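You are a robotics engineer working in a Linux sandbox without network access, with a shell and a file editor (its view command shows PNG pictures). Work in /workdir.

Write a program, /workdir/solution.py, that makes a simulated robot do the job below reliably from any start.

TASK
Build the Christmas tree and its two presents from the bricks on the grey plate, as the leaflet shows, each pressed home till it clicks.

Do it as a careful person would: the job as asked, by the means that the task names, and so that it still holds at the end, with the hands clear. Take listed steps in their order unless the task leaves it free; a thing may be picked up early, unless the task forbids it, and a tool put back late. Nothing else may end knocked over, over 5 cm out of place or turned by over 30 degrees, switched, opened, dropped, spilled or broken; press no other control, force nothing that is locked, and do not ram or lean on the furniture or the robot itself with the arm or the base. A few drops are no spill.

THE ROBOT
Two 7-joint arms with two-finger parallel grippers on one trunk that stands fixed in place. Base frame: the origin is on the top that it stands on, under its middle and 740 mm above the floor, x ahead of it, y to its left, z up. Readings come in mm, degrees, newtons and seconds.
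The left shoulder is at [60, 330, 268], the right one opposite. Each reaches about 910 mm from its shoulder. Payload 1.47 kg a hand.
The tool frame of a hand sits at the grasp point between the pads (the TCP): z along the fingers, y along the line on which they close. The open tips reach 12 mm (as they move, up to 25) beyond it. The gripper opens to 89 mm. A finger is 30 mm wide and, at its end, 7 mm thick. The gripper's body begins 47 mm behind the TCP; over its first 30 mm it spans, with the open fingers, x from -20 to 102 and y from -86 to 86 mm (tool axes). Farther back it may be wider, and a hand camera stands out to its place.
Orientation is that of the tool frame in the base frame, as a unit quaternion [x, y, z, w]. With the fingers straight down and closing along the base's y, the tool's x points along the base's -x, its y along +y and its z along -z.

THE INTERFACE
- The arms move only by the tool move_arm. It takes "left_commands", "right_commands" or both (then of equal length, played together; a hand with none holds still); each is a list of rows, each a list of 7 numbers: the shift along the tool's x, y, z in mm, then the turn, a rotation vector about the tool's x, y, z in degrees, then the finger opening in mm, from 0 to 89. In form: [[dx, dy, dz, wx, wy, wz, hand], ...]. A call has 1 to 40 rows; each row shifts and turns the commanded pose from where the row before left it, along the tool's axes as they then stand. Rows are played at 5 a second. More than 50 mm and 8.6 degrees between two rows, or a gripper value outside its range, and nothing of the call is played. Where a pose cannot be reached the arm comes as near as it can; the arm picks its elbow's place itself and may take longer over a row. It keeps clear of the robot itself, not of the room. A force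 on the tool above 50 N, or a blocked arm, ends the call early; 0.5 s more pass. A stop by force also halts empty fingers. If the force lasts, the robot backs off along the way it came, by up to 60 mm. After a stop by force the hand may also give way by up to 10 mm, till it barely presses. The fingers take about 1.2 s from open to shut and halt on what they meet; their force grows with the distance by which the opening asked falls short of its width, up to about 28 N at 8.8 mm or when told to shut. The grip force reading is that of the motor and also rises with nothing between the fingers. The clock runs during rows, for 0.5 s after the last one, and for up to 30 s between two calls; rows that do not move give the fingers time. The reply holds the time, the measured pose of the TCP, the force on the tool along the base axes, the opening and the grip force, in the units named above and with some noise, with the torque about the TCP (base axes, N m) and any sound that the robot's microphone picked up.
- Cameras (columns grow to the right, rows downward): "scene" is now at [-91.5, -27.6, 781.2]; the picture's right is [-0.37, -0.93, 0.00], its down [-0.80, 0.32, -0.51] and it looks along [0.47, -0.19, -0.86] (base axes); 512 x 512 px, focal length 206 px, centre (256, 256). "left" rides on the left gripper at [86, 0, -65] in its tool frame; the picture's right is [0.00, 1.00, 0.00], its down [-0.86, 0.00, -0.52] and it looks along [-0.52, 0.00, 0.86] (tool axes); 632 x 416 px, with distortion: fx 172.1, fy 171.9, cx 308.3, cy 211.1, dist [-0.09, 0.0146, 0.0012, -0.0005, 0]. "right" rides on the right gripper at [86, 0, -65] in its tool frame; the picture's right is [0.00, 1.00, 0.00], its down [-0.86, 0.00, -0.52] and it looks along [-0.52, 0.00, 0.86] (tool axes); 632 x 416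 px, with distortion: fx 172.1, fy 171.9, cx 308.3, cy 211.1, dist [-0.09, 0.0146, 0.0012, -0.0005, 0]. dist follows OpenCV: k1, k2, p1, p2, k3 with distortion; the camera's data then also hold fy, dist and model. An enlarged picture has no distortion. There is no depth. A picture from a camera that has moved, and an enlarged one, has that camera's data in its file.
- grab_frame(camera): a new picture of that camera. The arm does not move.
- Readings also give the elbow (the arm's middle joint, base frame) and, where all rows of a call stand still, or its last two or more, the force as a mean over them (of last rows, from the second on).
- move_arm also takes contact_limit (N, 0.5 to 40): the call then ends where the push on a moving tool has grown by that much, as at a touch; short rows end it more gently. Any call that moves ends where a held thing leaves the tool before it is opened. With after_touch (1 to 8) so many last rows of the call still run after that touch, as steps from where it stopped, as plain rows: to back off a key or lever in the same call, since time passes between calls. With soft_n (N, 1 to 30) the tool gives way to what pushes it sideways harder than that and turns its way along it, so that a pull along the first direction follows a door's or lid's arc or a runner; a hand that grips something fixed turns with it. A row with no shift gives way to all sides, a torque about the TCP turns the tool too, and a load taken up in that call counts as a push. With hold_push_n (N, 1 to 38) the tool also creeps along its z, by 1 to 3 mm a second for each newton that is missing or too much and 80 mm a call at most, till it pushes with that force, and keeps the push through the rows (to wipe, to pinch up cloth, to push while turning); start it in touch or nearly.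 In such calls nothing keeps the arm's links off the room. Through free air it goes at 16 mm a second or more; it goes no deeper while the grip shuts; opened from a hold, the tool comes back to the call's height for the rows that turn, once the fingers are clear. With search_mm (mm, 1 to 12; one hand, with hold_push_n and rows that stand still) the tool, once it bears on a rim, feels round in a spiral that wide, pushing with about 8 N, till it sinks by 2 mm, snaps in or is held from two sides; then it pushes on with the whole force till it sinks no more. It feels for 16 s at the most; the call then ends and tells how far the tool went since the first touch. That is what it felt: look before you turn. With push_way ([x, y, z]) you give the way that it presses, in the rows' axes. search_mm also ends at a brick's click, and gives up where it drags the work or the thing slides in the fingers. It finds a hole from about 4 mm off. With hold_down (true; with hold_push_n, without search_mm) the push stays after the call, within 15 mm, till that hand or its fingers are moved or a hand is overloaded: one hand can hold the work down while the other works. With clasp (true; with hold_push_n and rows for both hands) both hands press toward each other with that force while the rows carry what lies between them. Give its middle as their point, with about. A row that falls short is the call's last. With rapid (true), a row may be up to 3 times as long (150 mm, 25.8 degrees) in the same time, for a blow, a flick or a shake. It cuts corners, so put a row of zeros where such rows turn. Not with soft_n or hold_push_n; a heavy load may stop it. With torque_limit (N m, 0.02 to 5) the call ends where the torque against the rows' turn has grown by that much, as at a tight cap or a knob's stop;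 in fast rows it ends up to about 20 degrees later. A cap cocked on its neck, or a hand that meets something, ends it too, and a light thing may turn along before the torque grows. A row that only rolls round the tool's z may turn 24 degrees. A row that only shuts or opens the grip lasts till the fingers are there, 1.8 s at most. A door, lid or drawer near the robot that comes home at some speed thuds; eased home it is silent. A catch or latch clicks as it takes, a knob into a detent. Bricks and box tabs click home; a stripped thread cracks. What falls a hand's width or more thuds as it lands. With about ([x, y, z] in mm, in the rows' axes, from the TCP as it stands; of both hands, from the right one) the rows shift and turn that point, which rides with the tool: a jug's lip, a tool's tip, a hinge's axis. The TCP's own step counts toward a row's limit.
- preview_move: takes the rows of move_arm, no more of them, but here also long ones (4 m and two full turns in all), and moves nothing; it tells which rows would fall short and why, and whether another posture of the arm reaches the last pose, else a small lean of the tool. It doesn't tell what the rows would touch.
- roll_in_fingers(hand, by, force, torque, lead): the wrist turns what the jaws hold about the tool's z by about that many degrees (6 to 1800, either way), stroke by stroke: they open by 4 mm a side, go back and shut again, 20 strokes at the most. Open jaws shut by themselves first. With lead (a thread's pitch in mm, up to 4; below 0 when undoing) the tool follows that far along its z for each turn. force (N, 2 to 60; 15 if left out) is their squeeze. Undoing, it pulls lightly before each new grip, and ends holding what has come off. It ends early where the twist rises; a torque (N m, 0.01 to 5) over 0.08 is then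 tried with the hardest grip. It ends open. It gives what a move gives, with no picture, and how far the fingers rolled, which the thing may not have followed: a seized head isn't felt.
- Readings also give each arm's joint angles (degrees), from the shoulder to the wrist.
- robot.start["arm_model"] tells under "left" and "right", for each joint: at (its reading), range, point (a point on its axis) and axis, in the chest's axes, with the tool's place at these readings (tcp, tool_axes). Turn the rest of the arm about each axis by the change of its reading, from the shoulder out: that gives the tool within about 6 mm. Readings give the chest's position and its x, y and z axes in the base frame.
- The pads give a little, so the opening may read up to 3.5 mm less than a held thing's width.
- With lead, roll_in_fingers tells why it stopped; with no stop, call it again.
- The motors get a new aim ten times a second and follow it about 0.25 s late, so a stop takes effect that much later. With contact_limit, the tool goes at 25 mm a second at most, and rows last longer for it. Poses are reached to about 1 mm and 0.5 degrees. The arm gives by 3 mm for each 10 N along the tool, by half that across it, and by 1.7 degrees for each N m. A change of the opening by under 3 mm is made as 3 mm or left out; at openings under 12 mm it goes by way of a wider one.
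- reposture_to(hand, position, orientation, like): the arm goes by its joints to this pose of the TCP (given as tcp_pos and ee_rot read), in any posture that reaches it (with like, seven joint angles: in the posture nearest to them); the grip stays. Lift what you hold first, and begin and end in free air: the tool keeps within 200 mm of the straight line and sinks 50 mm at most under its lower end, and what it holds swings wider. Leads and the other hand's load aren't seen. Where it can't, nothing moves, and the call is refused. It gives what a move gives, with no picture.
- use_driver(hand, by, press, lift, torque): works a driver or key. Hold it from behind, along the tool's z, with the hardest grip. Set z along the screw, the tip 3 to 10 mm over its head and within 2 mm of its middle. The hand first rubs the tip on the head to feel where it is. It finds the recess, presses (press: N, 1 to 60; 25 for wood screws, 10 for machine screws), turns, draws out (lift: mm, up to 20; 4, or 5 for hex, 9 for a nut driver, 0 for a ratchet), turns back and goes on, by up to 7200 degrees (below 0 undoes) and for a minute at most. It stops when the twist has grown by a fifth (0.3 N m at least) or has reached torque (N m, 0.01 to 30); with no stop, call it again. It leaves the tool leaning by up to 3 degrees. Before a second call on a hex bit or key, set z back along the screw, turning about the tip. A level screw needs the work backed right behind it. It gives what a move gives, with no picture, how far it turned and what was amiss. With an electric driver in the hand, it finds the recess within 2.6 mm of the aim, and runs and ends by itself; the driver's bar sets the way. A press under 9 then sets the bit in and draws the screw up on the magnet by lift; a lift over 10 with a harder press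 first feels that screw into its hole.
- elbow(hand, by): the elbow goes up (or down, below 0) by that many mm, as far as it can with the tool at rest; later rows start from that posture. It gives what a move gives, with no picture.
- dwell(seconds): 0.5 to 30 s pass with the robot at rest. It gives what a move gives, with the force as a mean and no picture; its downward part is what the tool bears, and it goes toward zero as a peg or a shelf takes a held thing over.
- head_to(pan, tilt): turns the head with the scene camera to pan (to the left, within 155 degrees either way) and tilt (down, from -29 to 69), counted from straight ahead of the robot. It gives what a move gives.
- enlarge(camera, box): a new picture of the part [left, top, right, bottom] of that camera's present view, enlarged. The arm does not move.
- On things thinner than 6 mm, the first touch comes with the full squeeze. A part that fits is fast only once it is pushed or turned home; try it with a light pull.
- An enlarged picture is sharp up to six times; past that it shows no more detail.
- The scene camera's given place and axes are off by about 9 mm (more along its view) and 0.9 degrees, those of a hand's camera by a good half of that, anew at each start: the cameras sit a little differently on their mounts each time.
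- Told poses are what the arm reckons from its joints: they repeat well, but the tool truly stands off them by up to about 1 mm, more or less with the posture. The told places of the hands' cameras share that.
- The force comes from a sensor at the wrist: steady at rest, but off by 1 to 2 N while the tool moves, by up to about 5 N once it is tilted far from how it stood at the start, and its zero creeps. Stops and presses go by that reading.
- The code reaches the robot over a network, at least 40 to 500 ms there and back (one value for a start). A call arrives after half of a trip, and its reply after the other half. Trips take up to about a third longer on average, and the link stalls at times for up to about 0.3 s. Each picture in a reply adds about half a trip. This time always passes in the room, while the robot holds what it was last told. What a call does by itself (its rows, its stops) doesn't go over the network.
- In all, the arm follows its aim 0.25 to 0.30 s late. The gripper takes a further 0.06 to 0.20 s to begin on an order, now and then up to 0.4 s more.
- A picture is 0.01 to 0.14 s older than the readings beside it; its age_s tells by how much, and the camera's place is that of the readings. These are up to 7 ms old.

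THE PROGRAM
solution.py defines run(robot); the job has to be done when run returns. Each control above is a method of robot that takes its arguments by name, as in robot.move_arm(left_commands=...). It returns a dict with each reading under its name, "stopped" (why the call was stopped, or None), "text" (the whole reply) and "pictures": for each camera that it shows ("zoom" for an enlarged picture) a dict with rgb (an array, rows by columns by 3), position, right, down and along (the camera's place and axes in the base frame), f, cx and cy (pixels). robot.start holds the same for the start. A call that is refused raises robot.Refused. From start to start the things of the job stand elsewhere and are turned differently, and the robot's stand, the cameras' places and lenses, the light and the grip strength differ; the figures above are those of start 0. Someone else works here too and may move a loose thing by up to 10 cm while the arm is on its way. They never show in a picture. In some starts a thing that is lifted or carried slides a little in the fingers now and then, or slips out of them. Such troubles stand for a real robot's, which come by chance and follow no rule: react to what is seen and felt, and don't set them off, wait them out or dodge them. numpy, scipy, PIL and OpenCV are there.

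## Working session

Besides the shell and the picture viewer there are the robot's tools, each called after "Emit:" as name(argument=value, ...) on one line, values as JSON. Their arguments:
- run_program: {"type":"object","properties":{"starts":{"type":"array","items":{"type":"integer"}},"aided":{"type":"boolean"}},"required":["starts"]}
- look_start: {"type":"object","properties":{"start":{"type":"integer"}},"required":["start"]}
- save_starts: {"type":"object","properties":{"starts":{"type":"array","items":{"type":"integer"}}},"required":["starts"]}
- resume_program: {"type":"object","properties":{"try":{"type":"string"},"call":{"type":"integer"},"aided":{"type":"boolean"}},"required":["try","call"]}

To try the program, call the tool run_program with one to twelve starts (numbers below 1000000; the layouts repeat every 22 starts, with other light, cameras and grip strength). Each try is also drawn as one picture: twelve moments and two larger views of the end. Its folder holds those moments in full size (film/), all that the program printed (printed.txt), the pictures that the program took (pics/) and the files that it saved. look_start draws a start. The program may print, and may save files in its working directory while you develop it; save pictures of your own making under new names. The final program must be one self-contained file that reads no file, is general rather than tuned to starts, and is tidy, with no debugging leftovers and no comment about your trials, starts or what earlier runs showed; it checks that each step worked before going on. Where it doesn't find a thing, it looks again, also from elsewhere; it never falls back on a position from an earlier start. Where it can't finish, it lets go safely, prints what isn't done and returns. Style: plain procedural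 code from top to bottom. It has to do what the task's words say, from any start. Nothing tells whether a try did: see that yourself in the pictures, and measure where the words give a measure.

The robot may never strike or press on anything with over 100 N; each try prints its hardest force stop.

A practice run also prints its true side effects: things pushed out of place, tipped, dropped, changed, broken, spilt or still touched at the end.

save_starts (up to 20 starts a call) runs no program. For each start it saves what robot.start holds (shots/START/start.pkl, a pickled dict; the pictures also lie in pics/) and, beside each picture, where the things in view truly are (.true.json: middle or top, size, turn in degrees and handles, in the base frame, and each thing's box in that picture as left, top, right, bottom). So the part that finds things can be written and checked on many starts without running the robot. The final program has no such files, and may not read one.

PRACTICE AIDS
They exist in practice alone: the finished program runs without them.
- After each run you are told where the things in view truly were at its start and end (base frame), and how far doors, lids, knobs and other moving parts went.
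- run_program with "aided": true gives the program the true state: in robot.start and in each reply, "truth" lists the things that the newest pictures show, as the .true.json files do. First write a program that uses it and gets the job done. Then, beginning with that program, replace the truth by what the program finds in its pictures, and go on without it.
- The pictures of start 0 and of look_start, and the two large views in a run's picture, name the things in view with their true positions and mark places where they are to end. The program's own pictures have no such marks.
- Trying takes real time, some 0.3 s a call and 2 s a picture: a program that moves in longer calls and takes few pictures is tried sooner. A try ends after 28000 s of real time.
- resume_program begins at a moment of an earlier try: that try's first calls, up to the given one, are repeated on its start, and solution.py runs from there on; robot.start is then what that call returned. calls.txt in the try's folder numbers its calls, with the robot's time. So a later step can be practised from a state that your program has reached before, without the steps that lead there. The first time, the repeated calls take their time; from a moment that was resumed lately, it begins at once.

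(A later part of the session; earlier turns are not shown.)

```bash
cd /workdir && cat src/50_bricks.py src/55_survey.py
```

```text
# ---------------------------------------------------------------- finding the bricks

def middle(T):
    """The middle of a brick at this pose."""
    return apply(T, [0, 0, HEIGHT / 2])


def inside_board(points):
    """How far points lie inside the board's ends and its sides."""
    return BOARD[:2] - np.abs(apply(inverse(world.board), points)[..., :2])


def known_parts():
    return [(kind, world.plate @ T) for kind, T in build_parts()] + [(b.kind, b.pose) for b in world.loose]


def bodies(parts):
    return np.concatenate([NOTHING] + [moved(T, SHAPES[kind].solids[:1]) for kind, T in parts])


def loose_bodies():
    return bodies((brick.kind, brick.pose) for brick in world.loose)


def blobs(view, colour):
    """Patches of this colour near the board that no known brick explains, as masks and places. Largest first."""
    scale = pixels_per_mm(view, shift(*on_level(view, view.size / 2, 20)))
    explained = silhouette(view, apply(world.leaflet, CARD))
    for kind, T in known_parts():
        if kind != "plate" and colour != "grey":
            explained |= silhouette(view, apply(T, SHAPES[kind].corners))
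    mask = colour_mask(view, colour) > cv2.dilate(explained, disc(2 * scale))
    mask = cv2.morphologyEx(mask.astype(np.uint8), cv2.MORPH_OPEN, disc(0.7 * scale))
    mask = cv2.morphologyEx(mask, cv2.MORPH_CLOSE, disc(3 * scale))
    found = []
    for contour in cv2.findContours(mask, cv2.RETR_EXTERNAL, cv2.CHAIN_APPROX_SIMPLE)[0]:
        corners = on_level(view, cv2.convexHull(contour)[:, 0], 20)
        place = (corners.min(0) + corners.max(0)) / 2
        area = cv2.contourArea(corners[:, :2].astype(np.float32))
        if 250 < area < 30000 and inside_board(place).min() > -250:
            found.append(SimpleNamespace(mask=silhouette(view, corners), place=place, area=area, colour=colour,
                                         whole=in_picture(view, contour[:, 0]).all()))
    return sorted(found, key=lambda blob: -blob.area)


def supports(view, place, askew):
    """What a brick that is seen at this place may lie on: a height, and how it leans there."""
    inside = inside_board(place)
    levels = [BOARD[2]] * int(inside.min() > -15) + [0] * int(inside.min() < 0)
    for kind, T in known_parts():
        top = apply(T, SHAPES[kind].corners)[:, 2].max()
        over = apply(inverse(T), on_level(view, project(view, place), top + 12))
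        if (np.abs(over[:2]) < SHAPES[kind].half + 6).all():
            levels.append(top)
    if askew:
        return [(levels[0], turn(*axis)) for axis in circle(22, 0, 6)]
    options = [(level, np.eye(4)) for level in levels]
    for axis in np.flatnonzero((inside < 18) & (inside.min() > -60)):
        outward = world.board[:3, axis] * np.sign(apply(inverse(world.board), place)[axis])
        options += [(0, turn(*np.cross(angle * UP, outward))) for angle in (12, 22, 33)]
    return options


def set_down(kind, T, level):
    """The pose T, moved up or down until the part's lowest corner is at this level."""
    return shift(z=level - apply(T, SHAPES[kind].corners)[:, 2].min()) @ T


def identify(view, blob, lies, askew):
    """The brick that best explains a blob, with its match. lies is the slice of LIES to try."""
    scale = pixels_per_mm(view, shift(*blob.place))
    maps, mask = evidence(view, 1.6 * scale), blob.mask | colour_mask(view, "glare")
    near = cv2.distanceTransform(1 - blob.mask, cv2.DIST_L2, 3) < (14 if blob.area < 1500 else 1) * scale
    best = SimpleNamespace(match=0, worth=0)
    for kind in sorted({kind for colour, kind, *_ in STEPS[len(world.built):] if colour == blob.colour}):
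        shape, found = SHAPES[kind], []
        if shape.half.prod() > max(0.7 * blob.area, 300):
            continue
        for level, lean in supports(view, blob.place, askew):
            place, offsets = on_level(view, project(view, blob.place), level + 12), grid(70, 70, 2.4)
            x, y = np.clip(project(view, place + offsets), 0, view.size - 1).astype(int).T
            poses = [set_down(kind, shift(*place) @ lean @ turn(z=angle) @ lie @ shift(z=-HEIGHT / 2), level)
                     for lie, symmetry in LIES[kind][lies]
                     for angle in np.arange(0, symmetry, 5 if shape.half[0] > 20 else 7.5)]
            found += search(view, shape, poses, offsets[near[y, x]], maps, mask)
        found.sort(key=lambda item: -item[0])
        T, match = best_fit(view, shape, found, (4, 4, 3, 4, 4, 6), 2.5, bodies(known_parts()))
        if match:
            covered = silhouette(view, apply(T, shape.corners))
            worth = match + 0.3 * covered[blob.mask > 0].mean() + 0.3 * mask[covered > 0].mean()
            if worth > best.worth:
                best = SimpleNamespace(colour=blob.colour, kind=kind, pose=T, match=match, worth=worth)
    return best


def missing_bricks():
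    """The colours and kinds that are still needed but whose places are not known."""
    return Counter(step[:2] for step in STEPS[len(world.built):]) - Counter((b.colour, b.kind) for b in world.loose)


def in_full_view(view, brick):
    corners = apply(brick.pose, SHAPES[brick.kind].corners)
    others = bodies(part for part in known_parts() if part[1] is not brick.pose)
    return (in_picture(view, project(view, corners), 8).all()
            and hidden(corners, view.pose[:3, 3], np.r_[view.hiding, others]).mean() < 0.25)


def update_bricks(view):
    """Follow the loose bricks that this view should show in full, or forget them, and note any new ones."""
    for brick in [brick for brick in world.loose if in_full_view(view, brick)]:
        world.loose = [other for other in world.loose if other is not brick]
        brick.pose, match = fit_edges(view, SHAPES[brick.kind], brick.pose, (4, 4, 2, 4, 4, 4), 3, bodies(known_parts()))
        if match > 0.76:
            world.loose.append(brick)
    for colour in BRICK_COLOURS:
        tried = []
        while any(colour == missing for missing, _ in missing_bricks()) or not tried:
            blob = next((blob for blob in blobs(view, colour) if blob.whole
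                         and all(np.linalg.norm(blob.place - place) > 5 for place in tried)), None)
            if blob is None:
                break
            tried.append(blob.place)
            brick = identify(view, blob, slice(1), False)
            for lies, askew in ((slice(1, None), False), (slice(None), True)):
                if brick.match < 0.72:
                    brick = max(brick, identify(view, blob, lies, askew), key=lambda b: b.worth)
            if brick.match > 0.55:
                world.loose.append(brick)


# ---------------------------------------------------------------- finding the board, the leaflet and the plate

def find_board_and_leaflet():
    """Find both roughly with the head's camera, turning the head until they are in view."""
    for head in (None, (0, 55), (-25, 55), (25, 55)):
        if head:
            world.state = world.robot.head_to(pan=head[0], tilt=head[1])
        view = make_view(world.robot.grab_frame(camera="scene")["pictures"]["scene"], "scene")
        maps, freedom = evidence(view, 2), (30, 30, 10, 1, 1, 5)
        poses = [shift(500) @ shift(*p) @ turn(z=angle) for p in grid(160, 320, 160) for angle in range(0, 180, 3)]
        found = search(view, SHAPES["board"], poses, grid(80, 80, 13), maps, colour_mask(view, "mat"))
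        board, match = best_fit(view, SHAPES["board"], found, freedom, 15)
        if match < 0.65:
            continue
        poses = [levelled(board, 0) @ turn(z=side) @ shift(0, 330) @ shift(*p) @ turn(z=angle)
                 for side in (0, 180) for p in grid(240, 0, 120) for angle in range(-45, 46, 3)]
        found = search(view, SHAPES["leaflet"], poses, grid(100, 100, 10), maps, colour_mask(view, "card"))
        leaflet, match = best_fit(view, SHAPES["leaflet"], found, freedom, 12)
        if match > 0.55:
            world.board, world.leaflet = levelled(board, 0), levelled(leaflet, 0)
            if (inverse(world.board) @ world.leaflet)[1, 3] < 0:  # the board's y shall point to the leaflet
                world.board = world.board @ turn(z=180)
            return
    raise Trouble("the board and the leaflet were not found")


def find_again(view, name, T, colour):
    """The level pose of the board or the leaflet near where it was, or that pose if it can't be made out."""
    poses = [T @ turn(z=angle) for angle in np.arange(-12, 13, 1.5)]
    maps = evidence(view, 4 * pixels_per_mm(view, T))
    found = search(view, SHAPES[name], poses, grid(110, 110, 5), maps, colour_mask(view, colour))
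    seen, match = best_fit(view, SHAPES[name], found, (20, 20, 6, 0.7, 0.7, 3), 8)
    return levelled(seen, 0) if match > 0.5 else T


def search_build(view, T, radius, angles, others=NOTHING):
    """Search for the plate, with what is built on it, within this radius of a pose and at these turns from it."""
    shape = build_shape()
    maps = evidence(view, 1.8 * pixels_per_mm(view, T))
    mask = np.max([colour_mask(view, colour) for colour in {"grey"} | {step[0] for step in world.built}], axis=0)
    found = search(view, shape, [T @ turn(z=angle) for angle in angles], grid(radius, radius, 2.7), maps, mask)
    return best_fit(view, shape, found, (8, 8, 10, 2, 2, 4), 3.5, others)


def find_plate(hand, view):
    """Look closely at each grey patch of this view until one of them is the plate."""
    for blob in sorted(blobs(view, "grey")[:5], key=lambda blob: -inside_board(blob.place).min()):
        T, match = search_build(look(hand, around(blob.place + [0, 0, 50], 120, 110)),
                                shift(*blob.place[:2], BOARD[2]), 50, range(0, 360 if world.built else 180, 3))
        if match > 0.5:
            return T
    raise Trouble("the plate was not found")


def solve_mount(sights, plate):
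    """The camera's correction and the plate's pose that best explain several sights of the plate.

    A sight is the camera's told pose and the plate's pose as seen from it.
    """
    marks = rectangle(60, 44, 8)

    def misses(v):
        correction, T = untwist(v[:6]), plate @ untwist(v[6:])
        lying = np.arctan((apply(T, marks)[:, 2] - 8 - BOARD[2]) / 3) * 3  # the plate most likely lies on the board
        seen = [apply(inverse(told @ correction) @ T, marks) - apply(pose, marks) for told, pose in sights]
        return np.r_[v[:3] / 12, v[3:6] / 1.2, lying, np.ravel(seen) / 0.5]

    v = least_squares(misses, np.zeros(12)).x
    return untwist(v[:6]), plate @ untwist(v[6:])


def calibrate(hand):
    """Work out how a hand's camera sits on its mount from views of the plate from several sides."""
    top = apply(world.plate, build_shape().corners)[:, 2].max()
    tools = np.array([shift(*world.plate[:2, 3], top) @ turn(z=angle) @ FINGERS_DOWN @ turn(y=pitch) @ shift(z=-back)
                      for back in (120, 200) for pitch in (15, 0, 30, 45) for angle in range(0, 360, 15)])
    joints, fine = reachable(hand, tools, hand_spheres(89), 25)
    sights, left_to_try = [], list(np.flatnonzero(fine))
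    while left_to_try and len(sights) < 4:
        goal = min(left_to_try, key=lambda i: 10 * (i // 24) + abs(joints[i, 6] - (100, 0, -100, 50)[len(sights)]))
        left_to_try.remove(goal)
        travel(hand, joints[goal])
        view = look(hand, apply(world.plate, build_shape().corners * [1.25, 1.3, 1]))
        T, match = search_build(view, world.plate, 22, (-4, -2, 0, 2, 4))
        if match > 0.6:
            sights.append((view.told, inverse(view.pose) @ T))
            world.correction[hand], world.plate = solve_mount(sights, T)
        elif len(left_to_try) < fine.sum() - 6:
            break
    if len(sights) < 3:
        raise Trouble(f"the {hand} camera did not get enough views of the plate")
    world.calibrated.add(hand)


def overlook(along, across):
    """Take the nearer hand high over this place on the board, with its camera facing the leaflet."""
    over = world.board @ shift(along, across, 300) @ turn(z=-90) @ FINGERS_DOWN
    for hand in sorted(HANDS, key=lambda h: (h not in world.calibrated, np.linalg.norm(SHOULDERS[h] - over[:3, 3]))):
        park(other(hand))
        joints, fine = reachable(hand, over, hand_spheres(89), 20)
        if fine[0]:
            set_gap(hand, 89)
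            travel(hand, joints[0])
            return hand
    return None


def survey():
    """Find everything afresh from above, from more places as long as something is missing."""
    world.loose, plate_found = [], False
    for along, across in ((0, -50), (-180, -50), (180, -50), (0, -150), (-90, 30), (90, 30), (0, -50)):
        try:
            hand = overlook(along, across)
            if hand is None:
                continue
            view = look(hand, apply(world.board, rectangle(380, 200, 0)))
            world.board = find_again(view, "board", world.board, "mat")
            world.leaflet = find_again(look(hand, apply(world.leaflet, CARD * 1.15)), "leaflet", world.leaflet, "card")
            if not plate_found:
                world.plate, plate_found = find_plate(hand, view), True
            if hand not in world.calibrated:
                calibrate(hand)
                return survey()
        except Trouble as trouble:
            print(f"While looking around: {trouble}.")
            continue
        for end in (-1, 1):
            view = look(hand, apply(world.board @ shift(end * 250), rectangle(300, 260, 10)))
            for colour in BRICK_COLOURS:
                for blob in blobs(view, colour):
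                    if any(np.linalg.norm(blob.place - still.place) < 20 for still in blobs(view, colour)):
                        update_bricks(look(hand, around(blob.place, 70)))
        if not missing_bricks():
            return
    if not plate_found:
        raise Trouble("the plate was not found")
```

```bash
cd /workdir && cat src/60_plan.py src/70_act.py src/80_run.py
```

```text
# ---------------------------------------------------------------- planning how to hold a brick

PAD = np.array(list(itertools.product(np.arange(-15, 16, 3), [0], np.arange(-25.5, 0, 3))), float)
LOOK_BACK = 60  # the hand looks at a brick from this far before it takes it


def closing_frames(brick):
    """Frames in a brick's middle whose y is a line on which the fingers can close, and whose z points up."""
    x, y, z = brick.pose[:3, :3].T
    upright = tilt(brick.pose) < 45
    axes = [y] if brick.kind == "slope" else [y, x]
    if abs(z[2]) < 0.7:
        axes = [np.cross(z, UP)] if brick.kind == "round" else axes + [z]
    for axis in axes:
        for side in (1, -1) * int(abs(axis[2]) < 0.7):
            across = side * axis / np.linalg.norm(axis)
            along = np.cross(across, z if upright else UP)
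            frame = shift(*middle(brick.pose))
            frame[:3, :3] = np.c_[along, across, np.cross(along, across)]
            frame[:3, ::2] /= np.linalg.norm(along)
            yield frame


def grasps(brick, plain):
    """Ways to grasp a brick, best first. Plain ones stand square and nearly straight on it."""
    options = []
    for frame in closing_frames(brick):
        corners = apply(inverse(frame) @ brick.pose, SHAPES[brick.kind].corners)
        low, high = corners.min(0), corners.max(0)
        width = high[1] - low[1]
        if width > (40 if plain else 70):
            continue
        pitches, skews = ((0, 12, -12), (0,)) if plain else ((0, 15, -15, 30, -30, 45, -45, 55), (0, 12, -12, 22, -22))
        slides = np.array([0, 3, -3, 6, -6, 10, -10] + [20, -20] * int(high[0] > 25 and not plain))
        for pitch, skew, slide, rise in itertools.product(pitches, skews, slides, (8, 11) if plain else (4, 8, 11)):
            lean = np.radians(pitch)
            height = max(low[2] + rise - 3 * bool(pitch and plain) + 16 * abs(np.sin(lean)), high[2] - 24)
            tips = (frame @ shift(slide + 8 * np.sin(2 * lean), (low[1] + high[1]) / 2, height) @ turn(z=skew)
                    @ FINGERS_DOWN @ turn(y=pitch))
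            overlap = 9 * np.sum(depth_outside(apply(inverse(brick.pose) @ tips, PAD), SHAPES[brick.kind].solids[:1]) < 0)
            span = width + 2 * max(high[0] + abs(slide), 16) * np.sin(np.radians(abs(skew)))
            for play_, cost in ((16, 0), (8, 3)):
                if overlap > 90 and span + play_ <= 89:
                    cost += (abs(pitch) / 4 + abs(skew) + abs(slide) / 3 + abs(rise - 8) + (width > 40) * 4
                             + max(0, 200 - overlap) / 20)
                    options.append(SimpleNamespace(tool=tips @ shift(z=-tip_reach(width)), width=width, cost=cost,
                                                   gap=round(span + play_), turned=turn(z=skew)))
    return sorted(options, key=lambda option: option.cost)


def free_grasps(hand, brick, options):
    """Those of the options that this hand can look at, approach and take, with the postures to look from."""
    free = []
    for gap in {option.gap for option in options}:
        some = [option for option in options if option.gap == gap and not any(
            hand == who and np.abs(twist(inverse(tool) @ option.tool)).max() < 7 for who, tool in world.shunned)]
        if some:
            tools = np.array([option.tool for option in some])
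            spheres = np.r_[hand_spheres(gap), hand_spheres(some[0].width)]
            low, fine = reachable(hand, tools, spheres, 1.5, brick)
            fine &= hand_room(tools @ shift(z=-15), spheres, obstacles(brick)) > 1.5
            high = np.zeros_like(low)
            high[fine], fine[fine] = reachable(hand, tools[fine] @ shift(z=-LOOK_BACK), spheres, 8)
            fine &= np.abs(high - low).max(1) < 40
            free += [(option.cost + np.abs(q - joint_angles(hand)).max() / 100 + max(0, abs(q[6]) - 140) / 10, option, q)
                     for option, q, ok in zip(some, high, fine) if ok]
    return [(option, q) for _, option, q in sorted(free, key=lambda item: item[0])]


def plan_place(hand, step, grip, margin):
    """The pose on the plate for a brick held with this grip, or None if the hand can't press it in there."""
    seats = np.array([seat(step) @ turn(z=angle) for angle in range(0, 360, KINDS[step[1]][2])])
    tools = world.plate @ seats @ inverse(grip)
    across = grip[1, :3]
    if tilt(grip @ FINGERS_DOWN) > 20 or np.abs(across[:2]).max() < 0.95 or abs(across[0]) > 0.5 and step[1] in ("2x4", "2x6"):
        return None
    spheres = np.r_[hand_spheres(32), hand_spheres(40)]
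    joints, fine = reachable(hand, tools, spheres, margin)
    top = max(build_shape().corners[:, 2].max() + 12 - seats[0, 2, 3], 20)
    for up in (top / 3, 2 * top / 3, top):
        fine &= reachable(hand, shift(z=up) @ tools, spheres, margin)[1]
    if not fine.any():
        return None
    room = hand_room(tools, spheres[spheres[:, 3] > 0], obstacles())
    cost = np.maximum(np.abs(joints[:, 6]), 130) + abs(joints[:, 6] - joint_angles(hand)[6]) / 10 - 5 * np.minimum(room, 12)
    return seats[np.argmin(np.where(fine, cost, np.inf))]


def disorder(kind, T):
    """How many quarter turns in the hand a brick that lies like this is from standing upright."""
    up = T[2, :3]
    if up[2] > 0.7:
        return 0
    if up[2] < -0.7:
        return 3
    return 2 if abs(up[1]) > 0.7 and kind in ("2x6", "slope") else 1


def plan_put_down(hand, kind, grip, near, limit):
    """A free place near this one to put a held brick down, lying with less disorder than the limit."""
    lies = [np.eye(4), turn(y=-90), turn(y=90), turn(x=90), turn(x=-90)]
    if kind == "slope":
        del lies[2]
    spheres = np.r_[hand_spheres(32), hand_spheres(46), hand_spheres(80)[:26:5]]
    spots = apply(world.board, grid(BOARD[0] - 50, BOARD[1] - 45, 22) + BOARD[2] * UP)
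    room = depth_outside(spots + 4 * UP, np.concatenate([moved(T, SHAPES[part].block) for part, T in known_parts()]))
    room -= np.linalg.norm(SHAPES[kind].half)
    cost = (np.linalg.norm(spots - near, axis=1) / 4 + np.linalg.norm(spots - world.plate[:3, 3], axis=1)
            - 4 * np.minimum(room, 35))
    spots = spots[np.argsort(np.where(room > 8, cost, np.inf))[:min(30, np.sum(room > 8))]]
    for lie in sorted(lies, key=lambda lie: disorder(kind, lie)):
        rest = set_down(kind, lie @ shift(z=-HEIGHT / 2), 0)
        tool = rest @ inverse(grip)
        if (disorder(kind, lie) >= limit or tilt(tool @ FINGERS_DOWN) > 62
                or (apply(tool, spheres[:, :3])[:, 2] - spheres[:, 3]).min() < 1):
            continue
        poses = np.array([shift(*spot) @ turn(z=angle) @ rest for spot in spots for angle in range(0, 360, 30)])
        if len(poses):
            tools = poses @ inverse(grip)
            joints, fine = reachable(hand, tools, spheres, 0.9)
            fine &= reachable(hand, shift(z=45) @ tools, spheres, 8)[1]
            fine &= reachable(hand, tools @ shift(z=-LOOK_BACK), spheres, 8)[1]
            cost = np.arange(len(poses)) // 12 + np.abs(joints - joint_angles(hand)).max(1) / 20 + np.abs(joints[:, 6]) / 40
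            if fine.any():
                return poses[np.argmin(np.where(fine, cost, np.inf))]
    return None


def plan_pick(bricks, step):
    """The hand, brick, grasp and posture to look from: straight for the step if possible, else to put it down anew."""
    hands = sorted(HANDS, key=lambda hand: np.linalg.norm(SHOULDERS[hand] - world.plate[:3, 3]))
    for direct, hand, brick in itertools.product((True, False), hands, bricks):
        if direct and (step is None or tilt(brick.pose) > 45):
            continue
        limit = max(1, disorder(brick.kind, brick.pose))
        for option, joints in free_grasps(hand, brick, grasps(brick, direct))[:60 if direct else 400]:
            grip = inverse(option.tool) @ brick.pose @ option.turned
            if (plan_place(hand, step, grip, 2.5) if direct else
                    plan_put_down(hand, brick.kind, grip, middle(brick.pose), limit)) is not None:
                return SimpleNamespace(hand=hand, brick=brick, grasp=option, joints=joints, grip=grip, limit=limit)
    return None


# ---------------------------------------------------------------- picking, putting down and pressing in

LOOKS_SMALLER = shift(0.55, 0, -0.3)  # with its rounded edges, a held brick seems to be farther from the camera


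def look_at_held(hand, also=np.zeros((0, 3))):
    """A view of the held brick and of these points. The grip is measured in it."""
    held = world.held[hand]
    shape = SHAPES[held.kind]
    view = look(hand, np.r_[apply(tool_pose(hand) @ held.grip, shape.corners * 1.3 - 3 * UP), also])
    freedom, others = (3, 3, 3, 4, 4, 4), bodies(known_parts()[1:])
    T, match = fit_edges(view, shape, view.tool @ inverse(LOOKS_SMALLER) @ held.grip, freedom, 2, others)
    if match < 0.68:
        pivot = view.tool @ shift(z=18)
        poses = [pivot @ turn(y=angle) @ shift(z=-18) @ held.grip for angle in range(-60, 61, 6)]
        offsets = grid(20, 16, 2)[:, [0, 2, 1]] @ view.tool[:3, :3].T
        maps = evidence(view, 1.4 * pixels_per_mm(view, T))
        found = search(view, shape, poses, offsets, maps, colour_mask(view, held.colour) | colour_mask(view, "glare"))
        slid, better = best_fit(view, shape, found, freedom, 2.5, others)
        if better > match + 0.08:
            T, match = slid, better
    if match < 0.5:
        raise Trouble("the brick is not seen between the fingers")
    held.grip = LOOKS_SMALLER @ inverse(view.tool) @ T
    return view


def pick(plan):
    """Look at the brick from close by, take it and lift it. Returns whether it lay as planned."""
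    hand, grasp = plan.hand, plan.grasp
    set_gap(hand, grasp.gap)
    if move_straight(hand, grasp.tool @ shift(z=-22)) or move_straight(hand, grasp.tool, contact_limit=6):
        raise Trouble("the fingers met something beside the brick")
    if np.abs(twist(inverse(grasp.tool) @ tool_pose(hand))).max() > 3:
        raise Trouble("the hand did not get to the brick")
    set_gap(hand, 0)
    if abs(world.state[hand + "_finger_gap"] - grasp.width + 1) > 4:
        raise Trouble("the fingers did not close on the brick")
    world.loose = [brick for brick in world.loose if brick is not plan.brick]
    world.held[hand] = SimpleNamespace(colour=plan.brick.colour, kind=plan.brick.kind, grip=plan.grip)
    lift = shift(z=45) @ tool_pose(hand) if tilt(grasp.tool @ FINGERS_DOWN) < 20 else shift(z=20) @ tool_pose(hand) @ shift(z=-40)
    if move_straight(hand, lift, step=15):
        raise Trouble(f"lifting the brick failed: {world.state['stopped']}")
    look_at_held(hand)


def approach(colour, kind, step):
    """Bring a hand to a brick of this colour and kind, and return the plan that holds for how it lies now."""
    seen_from = None
    for _ in range(5):
        bricks = [brick for brick in world.loose if (brick.colour, brick.kind) == (colour, kind)]
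        bricks.sort(key=lambda brick: apart(brick.pose, world.plate if seen_from is None else seen_from))
        if not bricks:
            raise Trouble(f"no {colour} {kind} brick is in sight")
        plan = plan_pick(bricks, step)
        if plan is None:
            raise Trouble(f"no hand can take the {colour} {kind} brick")
        hand, look_from = plan.hand, plan.grasp.tool @ shift(z=-LOOK_BACK)
        if seen_from is not None and np.abs(twist(inverse(look_from) @ tool_pose(hand))).max() < 12:
            return plan
        park(other(hand))
        if hand not in world.calibrated:
            calibrate(hand)
        set_gap(hand, plan.grasp.gap)
        try:
            travel(hand, plan.joints)
        except Trouble:
            world.shunned.append((hand, plan.grasp.tool))
            raise
        update_bricks(look(hand, around(middle(plan.brick.pose), SHAPES[kind].half[0] + 50)))
        seen_from = plan.brick.pose
    raise Trouble(f"the {colour} {kind} brick keeps turning up elsewhere")


def carry(hand, pose):
    """Take the held brick to this pose."""
    joints, reached = postures(hand, pose @ inverse(world.held[hand].grip))
    if not reached[0]:
        raise Trouble("the arm can't carry the brick there")
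    travel(hand, joints[0])


def let_go(hand):
    """Open the fingers a little and draw them back."""
    set_gap(hand, min(89, round(world.state[hand + "_finger_gap"]) + 9))
    world.held[hand] = None
    move_straight(hand, tool_pose(hand) @ shift(z=-35))


def put_down(hand, limit):
    """Set the held brick down on a free part of the board."""
    held = world.held[hand]
    pose = plan_put_down(hand, held.kind, held.grip, tool_pose(hand)[:3, 3], limit)
    if pose is None:
        pose = plan_put_down(hand, held.kind, held.grip, tool_pose(hand)[:3, 3], 3)
    if pose is None:
        raise Trouble("there is no place to put the brick down")
    carry(hand, shift(z=45) @ pose)
    look_at_held(hand)
    if not move_straight(hand, shift(z=8) @ pose @ inverse(held.grip), contact_limit=8):
        move_straight(hand, shift(z=-3) @ pose @ inverse(held.grip), step=1.5, contact_limit=3)
    let_go(hand)
    world.loose.append(SimpleNamespace(colour=held.colour, kind=held.kind, pose=pose))


def fit_build(view, T, others):
    """Find the plate and what is built on it at or near this pose."""
    fit = fit_edges(view, build_shape(), T, (4, 4, 2, 0.5, 0.5, 3), 3, others)
    if fit[1] < 0.78:
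        fit = max(fit, search_build(view, T, 12, range(-8, 9, 2), others), key=lambda fit: fit[1])
    if fit[1] < 0.6:
        raise Trouble("the plate is not where it was")
    world.plate = fit[0]


def sight(hand, target):
    """Measure the held brick and the build in one view. Returns the brick's pose as seen from its target."""
    held, corners = world.held[hand], build_shape().corners
    beneath = corners[corners[:, 2] > target[2, 3] - 42]
    beneath = np.clip(beneath, target[:3, 3] - 60, target[:3, 3] + [60, 60, 25])
    view = look_at_held(hand, apply(world.plate, beneath))
    brick = view.tool @ held.grip
    fit_build(view, world.plate, np.r_[moved(brick, SHAPES[held.kind].solids), loose_bodies()])
    return inverse(world.plate @ target) @ brick


def locate_build(hand, step):
    """Make sure where the plate is, in a view of all of it, with the step's brick in the hand or on its seat."""
    held, shape = world.held[hand], SHAPES[step[1]]
    corners = np.r_[build_shape().corners * [1.3, 1.4, 1], apply(seat(step), shape.corners * 1.4)]
    view = look(hand, apply(world.plate, corners))
    brick = view.tool @ held.grip if held else world.plate @ seat(step) @ shift(z=1)
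    fit_build(view, world.plate, np.r_[moved(brick, shape.solids), loose_bodies()])
    return view


def touch_down(hand, depth):
    """Lower the tool gently until it touches something. Returns whether it did."""
    return move_straight(hand, shift(*(-depth * world.plate[:3, 2])) @ world.aim[hand], step=0.8, contact_limit=3)


def press(hand, force):
    """Push down on the build in stages, giving way sideways. Returns whether a brick clicked."""
    start, clicked = tool_pose(hand), False
    for share in (0.3, 0.6, 0.85, 1):
        down = -world.plate[:3, 2] @ tool_pose(hand)[:3, :3]
        stopped = play(hand, np.zeros((8, 6)), hold_push_n=share * force, soft_n=1, push_way=down.tolist())
        clicked |= "click" in str(world.state.get("heard"))
        if stopped or start[2, 3] - tool_pose(hand)[2, 3] > STUD + 2:
            break
    relax(hand)
    return clicked


def line_up(hand, target, height):
    """Bring the held brick to this height over its target, and correct it by eye until it hangs true."""
    for _ in range(4):
        goal = world.plate @ target @ shift(z=height) @ inverse(world.held[hand].grip)
        if move_straight(hand, goal, contact_limit=8):
            raise Trouble("the brick met something on its way down")
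        sight(hand, target)
        miss = inverse(world.plate @ target @ shift(z=height)) @ goal @ world.held[hand].grip
        if np.abs(twist(miss)).max() < 1:
            return


def press_held(hand, target, aside):
    """Find the studs with the held brick and press it onto them. Returns whether it clicked home."""
    held, caught = world.held[hand], False
    for nudge in ((0, 0), (0, 0), (0.6, 0), (-0.6, 0), (0, 0.6), (0, -0.6), (1.2, 0), (-1.2, 0)):
        if not caught:
            line_up(hand, target @ aside, 7)
            move_straight(hand, world.plate @ target @ shift(*nudge, 6) @ inverse(held.grip))
        touch_down(hand, 9)
        if press(hand, 28):
            world.plate = tool_pose(hand) @ held.grip @ inverse(target)
            return sight(hand, target)[2, 3] < 1.2
        if sight(hand, target)[2, 3] < 2.9 or caught:
            return False
        move_straight(hand, shift(z=3) @ tool_pose(hand))
        caught = sight(hand, target)[2, 3] < STUD + 0.6  # the plate has come along
    raise Trouble("the brick does not go onto its studs")


def place(hand, step, target):
    """Take the held brick to its target, press it on and let go of it. Returns whether it clicked home."""
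    held = world.held[hand]
    aside = shift(x=2) if held.kind == "slope" else np.eye(4)  # a slope comes down clear of its neighbour
    top = max(build_shape().corners[:, 2].max() + 12 - target[2, 3], 20)
    carry(hand, world.plate @ target @ shift(z=top) @ aside)
    locate_build(hand, step)
    line_up(hand, target @ aside, top)
    line_up(hand, target @ aside, 7)
    try:
        return press_held(hand, target, aside)
    finally:
        let_go(hand)


def height_over_seat(view, step):
    """How high this step's brick sits over its seat in this view, or None if it is not there."""
    colour, shape, T = step[0], SHAPES[step[1]], world.plate @ seat(step)
    others = np.r_[bodies((kind, world.plate @ at) for kind, at in build_parts()), loose_bodies()]
    fits = [fit_edges(view, shape, T @ shift(z=z), (0.3, 0.3, 2, 2, 2, 1), 1.2, others) for z in (0, 3)]
    seen, match = max(fits, key=lambda fit: fit[1])
    off = inverse(T) @ seen
    covered = silhouette(view, apply(seen, shape.corners)) > 0
    if match > 0.6 and apart(off, np.eye(4)) < 1.5 and colour_mask(view, colour)[covered].mean() > 0.3:
        return apply(off, rectangle(*shape.half, 0))[:, 2].max()
    return None


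def press_from_above(hand, step):
    """Press a brick that sits on its studs home with the finger tips. Returns whether it clicked."""
    tips = np.array([world.plate @ seat(step) @ shift(z=HEIGHT + 2 * STUD + 5) @ turn(z=angle) @ FINGERS_DOWN
                     for angle in (0, 180)])
    tools = tips @ shift(z=-tip_reach(9))
    joints, fine = reachable(hand, shift(z=20) @ tools, hand_spheres(44), 3)
    if not fine.any():
        raise Trouble("the finger tips can't get on top of the brick")
    best = np.argmin(np.where(fine, np.abs(joints - joint_angles(hand)).max(1), np.inf))
    travel(hand, joints[best])
    set_gap(hand, 9)
    move_straight(hand, tools[best], contact_limit=6)
    touch_down(hand, 13)
    clicked = press(hand, 38)
    move_straight(hand, shift(z=25) @ tools[best])
    set_gap(hand, 44)
    return clicked


def finish(hand, step, clicked):
    """Check that a brick which was let go is home, and press it again if it is not."""
    for _ in range(3):
        height = height_over_seat(locate_build(hand, step), step)
        if clicked and (height is None or height < 2) or height is not None and height < 1:
            world.built.append(step)
            return
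        if height is None:
            break
        clicked = press_from_above(hand, step)
    raise Trouble("the brick is not home")
# ---------------------------------------------------------------- the job from start to end

def turn_plate_well():
    """The plate looks the same from both sides. Choose the front from which every brick has the board under it."""
    def support(T):
        return min(30, inside_board(np.array([apply(T, seat(step)[:3, 3]) for step in STEPS])).min())

    world.plate = max((world.plate, world.plate @ turn(z=180)),
                      key=lambda T: support(T) + 0.01 * T[:3, 1] @ world.board[:3, 1])


def build_step(step):
    """Fetch the step's brick, regrasp it until it is held well, and press it in."""
    for _ in range(6):
        plan = approach(step[0], step[1], step)
        pick(plan)
        target = plan_place(plan.hand, step, world.held[plan.hand].grip, 1)
        if target is not None:
            finish(plan.hand, step, place(plan.hand, step, target))
            return
        put_down(plan.hand, plan.limit)
    raise Trouble("the brick could not be taken squarely")


def back_off():
    """After trouble: raise the hands, and put down what they still hold."""
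    for hand in HANDS:
        if world.held[hand] and world.state[hand + "_finger_gap"] < 12:
            world.held[hand] = None
        if hand_room(tool_pose(hand), carried_spheres(hand), obstacles())[0] < 30:
            if not world.held[hand]:
                set_gap(hand, max(44, min(89, round(world.state[hand + "_finger_gap"]) + 4)))
            move_straight(hand, shift(z=20) @ tool_pose(hand) @ shift(z=-35))
        if world.held[hand]:
            put_down(hand, 3)


def run(robot):
    world.robot, world.state, world.lenses = robot, robot.start, robot.start["pictures"]
    world.mount = {hand: inverse(tool_pose(hand)) @ told_pose(world.lenses[hand]) for hand in HANDS}
    world.correction = {camera: np.eye(4) for camera in (*HANDS, "scene")}
    world.aim = {hand: tool_pose(hand) for hand in HANDS}
    world.gap, world.held = {hand: 89 for hand in HANDS}, {hand: None for hand in HANDS}
    world.built, world.loose, world.shunned, world.calibrated = [], [], [], set()
    try:
        for hand in HANDS:
            move_straight(hand, shift(z=max(0, 430 - tool_pose(hand)[2, 3])) @ tool_pose(hand))
        find_board_and_leaflet()
        world.plate = world.board
        for hand in HANDS:
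            park(hand)
        survey()
        turn_plate_well()
        troubles = 0
        while len(world.built) < len(STEPS) and troubles < 2:
            step = STEPS[len(world.built)]
            try:
                build_step(step)
            except (Trouble, robot.Refused) as trouble:
                print(f"With the {step[0]} {step[1]} brick: {trouble}.")
                troubles += 1
                back_off()
                survey()
        for hand in HANDS:
            park(hand)
    except (Trouble, robot.Refused) as trouble:
        print(f"Stopping: {trouble}.")
    for colour, kind, *_ in STEPS[len(world.built):]:
        print(f"Not built in: the {colour} {kind} brick.")
```

```bash
cd /workdir && cat devlog.py exphead.py lg.sh seated.sh build.py; cat tmp/vv.py; cat tmp/t11.py tmp/t13.py; cat tmp/dl.py; ls runs
```

```text
# ---- development only: tracing
import pickle, time, traceback, os, builtins
np.set_printoptions(precision=2, suppress=True, linewidth=200)
LOG = open('log.txt', 'w') if not globals().get('NOLOG') else None
def log(*a):
    builtins.print(f"{world.state.get('t', 0):6.1f} #{world.robot.n}", *a, file=LOG, flush=True)
def print(*a):
    builtins.print(*a); log('PRINT', *a)
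class Proxy:
    def __init__(s, r): s.r = r; s.n = 0; s.start = r.start; s.Refused = r.Refused
    def __getattr__(s, k):
        f = getattr(s.r, k)
        def g(**a):
            s.n += 1
            o = f(**a)
            if k == 'enlarge':
                pickle.dump(dict(pic=o['pictures']['zoom'], hand=a['camera'], truth=o.get('truth'), world=snapshot()), open(f'v{s.n:04d}.pkl', 'wb'))
            elif (o.get('stopped') and 'as much as was asked' not in o['stopped']) or o.get('heard'):
                log('   ', k, {x: y for x, y in a.items() if 'commands' not in x and x in ('hold_push_n', 'search_mm', 'contact_limit')}, 'stopped:', o.get('stopped'), 'heard:', o.get('heard'), {x: y for x, y in o.items() if 'went' in x or 'search' in x or 'felt' in x}, [o[h + '_ft_force'] for h in HANDS if h + '_commands' in a])
            return o
        return g
def snapshot():
    w = {k: v for k, v in vars(world).items() if k not in ('robot', 'lenses', 'state')}
    w['state'] = {k: v for k, v in world.state.items() if k not in ('pictures', 'arm_model')}
    return w
def P(T): return np.r_[T[:3, 3], heading(T), tilt(T)].round(1)
def trace(name, show):
    f = globals()[name]
    def g(*a, **k):
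        t = time.process_time()
        try: r = f(*a, **k)
        except Trouble as e:
            log(name, 'TROUBLE', e); raise
        s = show(r, *a, **k)
        if s is not None: log(name, s, f'({time.process_time() - t:.1f}s)')
        return r
    globals()[name] = g
LAST = []
def _fit(r, view, shape, *a, **k):
    LAST.append(round(r[1], 2))
trace('fit_edges', _fit)
trace('find_board_and_leaflet', lambda r: f'{P(world.board)} {P(world.leaflet)}')
trace('find_again', lambda r, v, n, T, c: f'{n} {P(r)} {max(LAST[-6:])}')
trace('search_build', lambda r, *a, **k: f'{P(r[0]) if r[1] else None} {r[1]:.2f}')
trace('calibrate', lambda r, h: f'{h} {twist(world.correction[h])} {P(world.plate)}')
trace('identify', lambda r, v, b, l, s: f'{b.colour} {b.place.round()} {b.area:.0f} {l.start} {s} -> ' + (f'{r.kind} {P(r.pose)} {r.match:.2f}' if r.match else 'none'))
trace('survey', lambda r: f'{len(world.loose)} missing {dict(missing_bricks())}')
trace('plan_pick', lambda r, b, s: 'None' if r is None else f'{r.hand} {r.brick.colour} {r.brick.kind} {P(r.brick.pose)} grip {twist(r.grip @ FINGERS_DOWN)} gap {r.grasp.gap} cost {r.grasp.cost:.1f} q {r.joints.round()}')
trace('look_at_held', lambda r, h, *a: f'{twist(world.held[h].grip @ FINGERS_DOWN)} {LAST[-1]} gap {world.state[h + "_finger_gap"]}' if not a else None)
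trace('sight', lambda r, h, t: f'off {twist(r)} m {LAST[-2:]} grip {twist(world.held[h].grip @ FINGERS_DOWN)} plate {P(world.plate)}')
trace('height_over_seat', lambda r, v, s: f'{r} {LAST[-2:]}')
trace('press_held', lambda r, *a: f'{r}')
trace('press_from_above', lambda r, *a: f'{r}')
trace('locate_build', lambda r, h, s: f'{P(world.plate)} {LAST[-1]}')
trace('put_down', lambda r, h, l: f'{P(world.loose[-1].pose)}')
trace('touch_down', lambda r, h, d: f'{bool(r)} {twist(inverse(world.plate @ seat(STEPS[len(world.built)])) @ tool_pose(h) @ world.held[h].grip) if world.held[h] else None}')
trace('press', lambda r, h, f: f'{f} click {r} grip force {world.state[h + "_gripper_force"]}')
trace('build_step', lambda r, s: f'DONE {s[:2]}')
_run = run
def run(robot):
    _run(Proxy(robot))


def restore(robot, run, n):
    d = pickle.load(open(f'/workdir/runs/{run}/v{int(n):04d}.pkl', 'rb'))
    for k, v in d['world'].items(): setattr(world, k, v)
    world.robot = Proxy(robot); world.robot.n = n
    world.lenses = {h: robot.grab_frame(camera=h)['pictures'][h] for h in HANDS}
    world.robot.n += 2
#!/bin/bash
# lg.sh run from_call [to_call]
awk -v a=${2:-0} -v b=${3:-99999} '{n=substr($2,2)+0; if (n>=a && n<=b) print}' runs/$1/log.txt | grep -v "${4:-find_again}" | sed -e 's/  */ /g' -e 's/ ([0-9.]*s)$//' | cut -c1-220
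#!/bin/bash
for r in "$@"; do echo $r; grep -A1 "press 28" runs/$r/log.txt | grep -v "^--" | sed -e 's/  */ /g' -e 's/ plate .*//' -e 's/grip force.*//' | paste - - | cut -c1-170; done
import sys,glob,os
def build(parts,out):
    txt=''.join(open(p).read() for p in parts)
    open(out,'w').write(txt.rstrip()+'\n')
if __name__=='__main__':
    os.chdir('/workdir')
    core=sorted(glob.glob('src/[0-9]*.py'))
    build(core,'core.py')
    build(core+sys.argv[1:],'solution.py')
import sys, pickle, numpy as np, cv2
sys.path.insert(0,'/workdir')
import core
from core import *
def load(run, n):
    d = pickle.load(open(f'/workdir/runs/{run}/v{int(n):04d}.pkl','rb'))
    for k,v in d['world'].items(): setattr(world,k,v)
    return d, make_view(d['pic'], d['hand'])
def draw(img, view, shape, T, col, others=NOTHING, s=1):
    p,_ = seen_edges(view, shape, T, others, most=3000)
    for x,y in (project(view, apply(T,p))+0.5)*s-0.5: cv2.circle(img,(int(round(x)),int(round(y))),0,col,-1)
def mont(ims, cols, name='/workdir/tmp/a.png'):
    h=max(i.shape[0] for i in ims); w=max(i.shape[1] for i in ims)
    rows=(len(ims)+cols-1)//cols
    M=np.zeros((h*rows,w*cols,3),np.uint8)
    for k,i in enumerate(ims): M[k//cols*h:k//cols*h+i.shape[0],k%cols*w:k%cols*w+i.shape[1]]=i
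    cv2.imwrite(name,M)
if __name__=='__main__':
    ims=[]; over = '-o' in sys.argv
    args=[a for a in sys.argv[1:] if a!='-o']
    run=None
    for a in args:
        if '_' in a: run=a; continue
        d,view=load(run,a)
        img=d['pic']['rgb'][...,::-1].copy()
        if over:
            h=world.held.get(d['hand'])
            o=NOTHING
            if h:
                draw(img,view,SHAPES[h.kind],view.tool@h.grip,(255,255,0)); o=moved(view.tool@h.grip,SHAPES[h.kind].solids)
            draw(img,view,build_shape(),world.plate,(255,0,255),o)
            for b in world.loose: draw(img,view,SHAPES[b.kind],b.pose,(255,255,255),o)
        cv2.putText(img,f'{run} {a}',(5,15),0,0.5,(0,255,255),1)
        ims.append(img)
    mont(ims, 2 if len(ims)<=6 else 3)
import sys; sys.path.insert(0,'/workdir/tmp')
from vv import *
np.set_printoptions(precision=1, suppress=True, linewidth=220)
def show(hand,goal):
    start=joint_angles(hand)
    print(start, goal, joint_angles('right'))
    spheres, solids = carried_spheres(hand), obstacles()
    for up_start, up_goal in ((0,0),(10,10),(18,18),(30,30),(45,45)):
        stops = [start]
        for q, up in ((start, up_start), (goal, up_goal)):
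            if up: stops.append(np.clip(q - np.multiply(up, [0, 0.6, 0, 0.6, 0, -0.6, 0]), LOWEST, HIGHEST))
        stops.append(goal)
        q = np.concatenate([np.linspace(a, b, int(abs(b - a).max() / 6) + 2) for a, b in zip(stops, stops[1:])])
        print(up_start,up_goal); print(hand_room(forward(hand, q)[0], spheres, solids).round(), arm_room(hand, q, joint_angles(other(hand))).round(),sep='\n')
d,v=load('022_start7',369)
show('left', postures('left', world.plate@shift(0,16,200)@FINGERS_DOWN)[0][0])
d,v=load('022_start7',299)
p=plan_pick([b for b in world.loose if b.kind=='2x2' and b.colour=='green'],STEPS[8])
show('left',p.joints)
import sys; sys.path.insert(0,'/workdir/tmp')
from vv import *
np.set_printoptions(precision=1, suppress=True, linewidth=200)
d,v=load('022_start6',400)
hand='left'; step=STEPS[10]
b=[b for b in world.loose if b.colour=='red'][0]
spheres = np.r_[hand_spheres(32), hand_spheres(40)]
for pitch in (0,12,-12,18,-18):
    o=[o for o in grasps(b,True) if abs(twist(inverse(o.tool)@b.pose@FINGERS_DOWN)[4]-pitch)<1][:1]
    if not o: continue
    grip=inverse(o[0].tool)@b.pose
    print(pitch,twist(grip@FINGERS_DOWN))
    for a in range(0,360,90):
        tool=world.plate@seat(step)@turn(z=a)@inverse(grip)
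        for up in (0,45,90):
            t=shift(z=up)@tool
            r=depth_outside(apply(t,spheres[:,:3]),obstacles())-spheres[:,3]
            q,ok=postures(hand,t)
            print('  ',a,up,r.min().round(1),spheres[r.argmin()],ok,q[0].round(),arm_room(hand,q,PARKED))
import sys,pickle,cv2,numpy as np
sys.path.insert(0,'/workdir'); sys.path.insert(0,'/workdir/tmp')
from mont import mont
def D(s): return pickle.load(open(f'/workdir/data/{s}.pkl','rb'))
def bgr(p): return np.ascontiguousarray(p['rgb'][:,:,::-1])
def tag(d,t): return [e for e in d['log'] if e['tag']==t]
from core import *
np.set_printoptions(precision=2, suppress=True, linewidth=170)
NAMES={'two-by-four':'2x4','two-by-six':'2x6','sloped':'slope','round':'round','two-by-two':'2x2'}
def kind_of(name): return next(v for k,v in NAMES.items() if k in name)
def truth_of(things):
    w=SimpleNamespace(loose=[])
    for t in things:
        T=shift(t['centre'][0],t['centre'][1],t['foot_top_z'][0])@turn(z=t['yaw'])
        if 'leaflet' in t['name']: w.leaflet=T
        elif 'board' in t['name']: w.board=T
        elif 'plate' in t['name']: w.plate=T
        else: w.loose.append(SimpleNamespace(colour=t['name'].split()[0],kind=kind_of(t['name']),pose=shift(*t['centre'])@turn(z=t['yaw'])@shift(z=-11.7),tilt=t['tilt'],centre=np.array(t['centre']),yaw=t['yaw']))
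    if (inverse(w.leaflet)@w.board)[1,3]>0: w.leaflet=w.leaflet@turn(z=180)
    return w
def told(P):
    T=np.eye(4); T[:3,:3]=np.c_[P['right'],P['down'],P['along']]; T[:3,3]=P['position']; return T
def pix(P,X):
    c=apply(inverse(told(P)),X).reshape(-1,3)
    uv,_=cv2.projectPoints(c,np.zeros(3),np.zeros(3),np.array([[P['f'],0,P['cx']],[0,P.get('fy',P['f']),P['cy']],[0,0,1]]),P.get('dist',np.zeros(5)))
    return uv.reshape(-1,2)
world.correction={c:np.eye(4) for c in ('left','right','scene')}
def V(e):
    world.state=e['state']; return make_view(e['pic'],e['hand'] or 'scene')
def draw(view,shape,T,img=None,col=(0,255,255),others=None,k=1):
    if img is None: img=cv2.resize(np.ascontiguousarray(view.smooth[:,:,::-1]).astype(np.uint8),None,fx=k,fy=k,interpolation=cv2.INTER_CUBIC)
    p,w=seen_edges(view,shape,T,others,most=5000)
    for u in (project(view,apply(T,p))+0.5)*k-0.5: cv2.circle(img,(int(u[0]*16),int(u[1]*16)),14,col,-1,cv2.LINE_AA,4)
    return img
003_start7
004_start7
005_start7
006_start7
007_start0
008_start0
009_start0
010_start0
010_start1
010_start2
010_start3
011_start10
011_start11
011_start4
011_start5
011_start6
011_start7
011_start8
011_start9
012_start12
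012_start13
012_start14
012_start15
012_start16
012_start17
012_start18
012_start19
012_start20
012_start21
013_start6
013_start7
014_start7
015_start7
016_start7
017_start7
018_start7
019_start6
019_start7
020_start7
021_start6
021_start7
022_start6
022_start7
```

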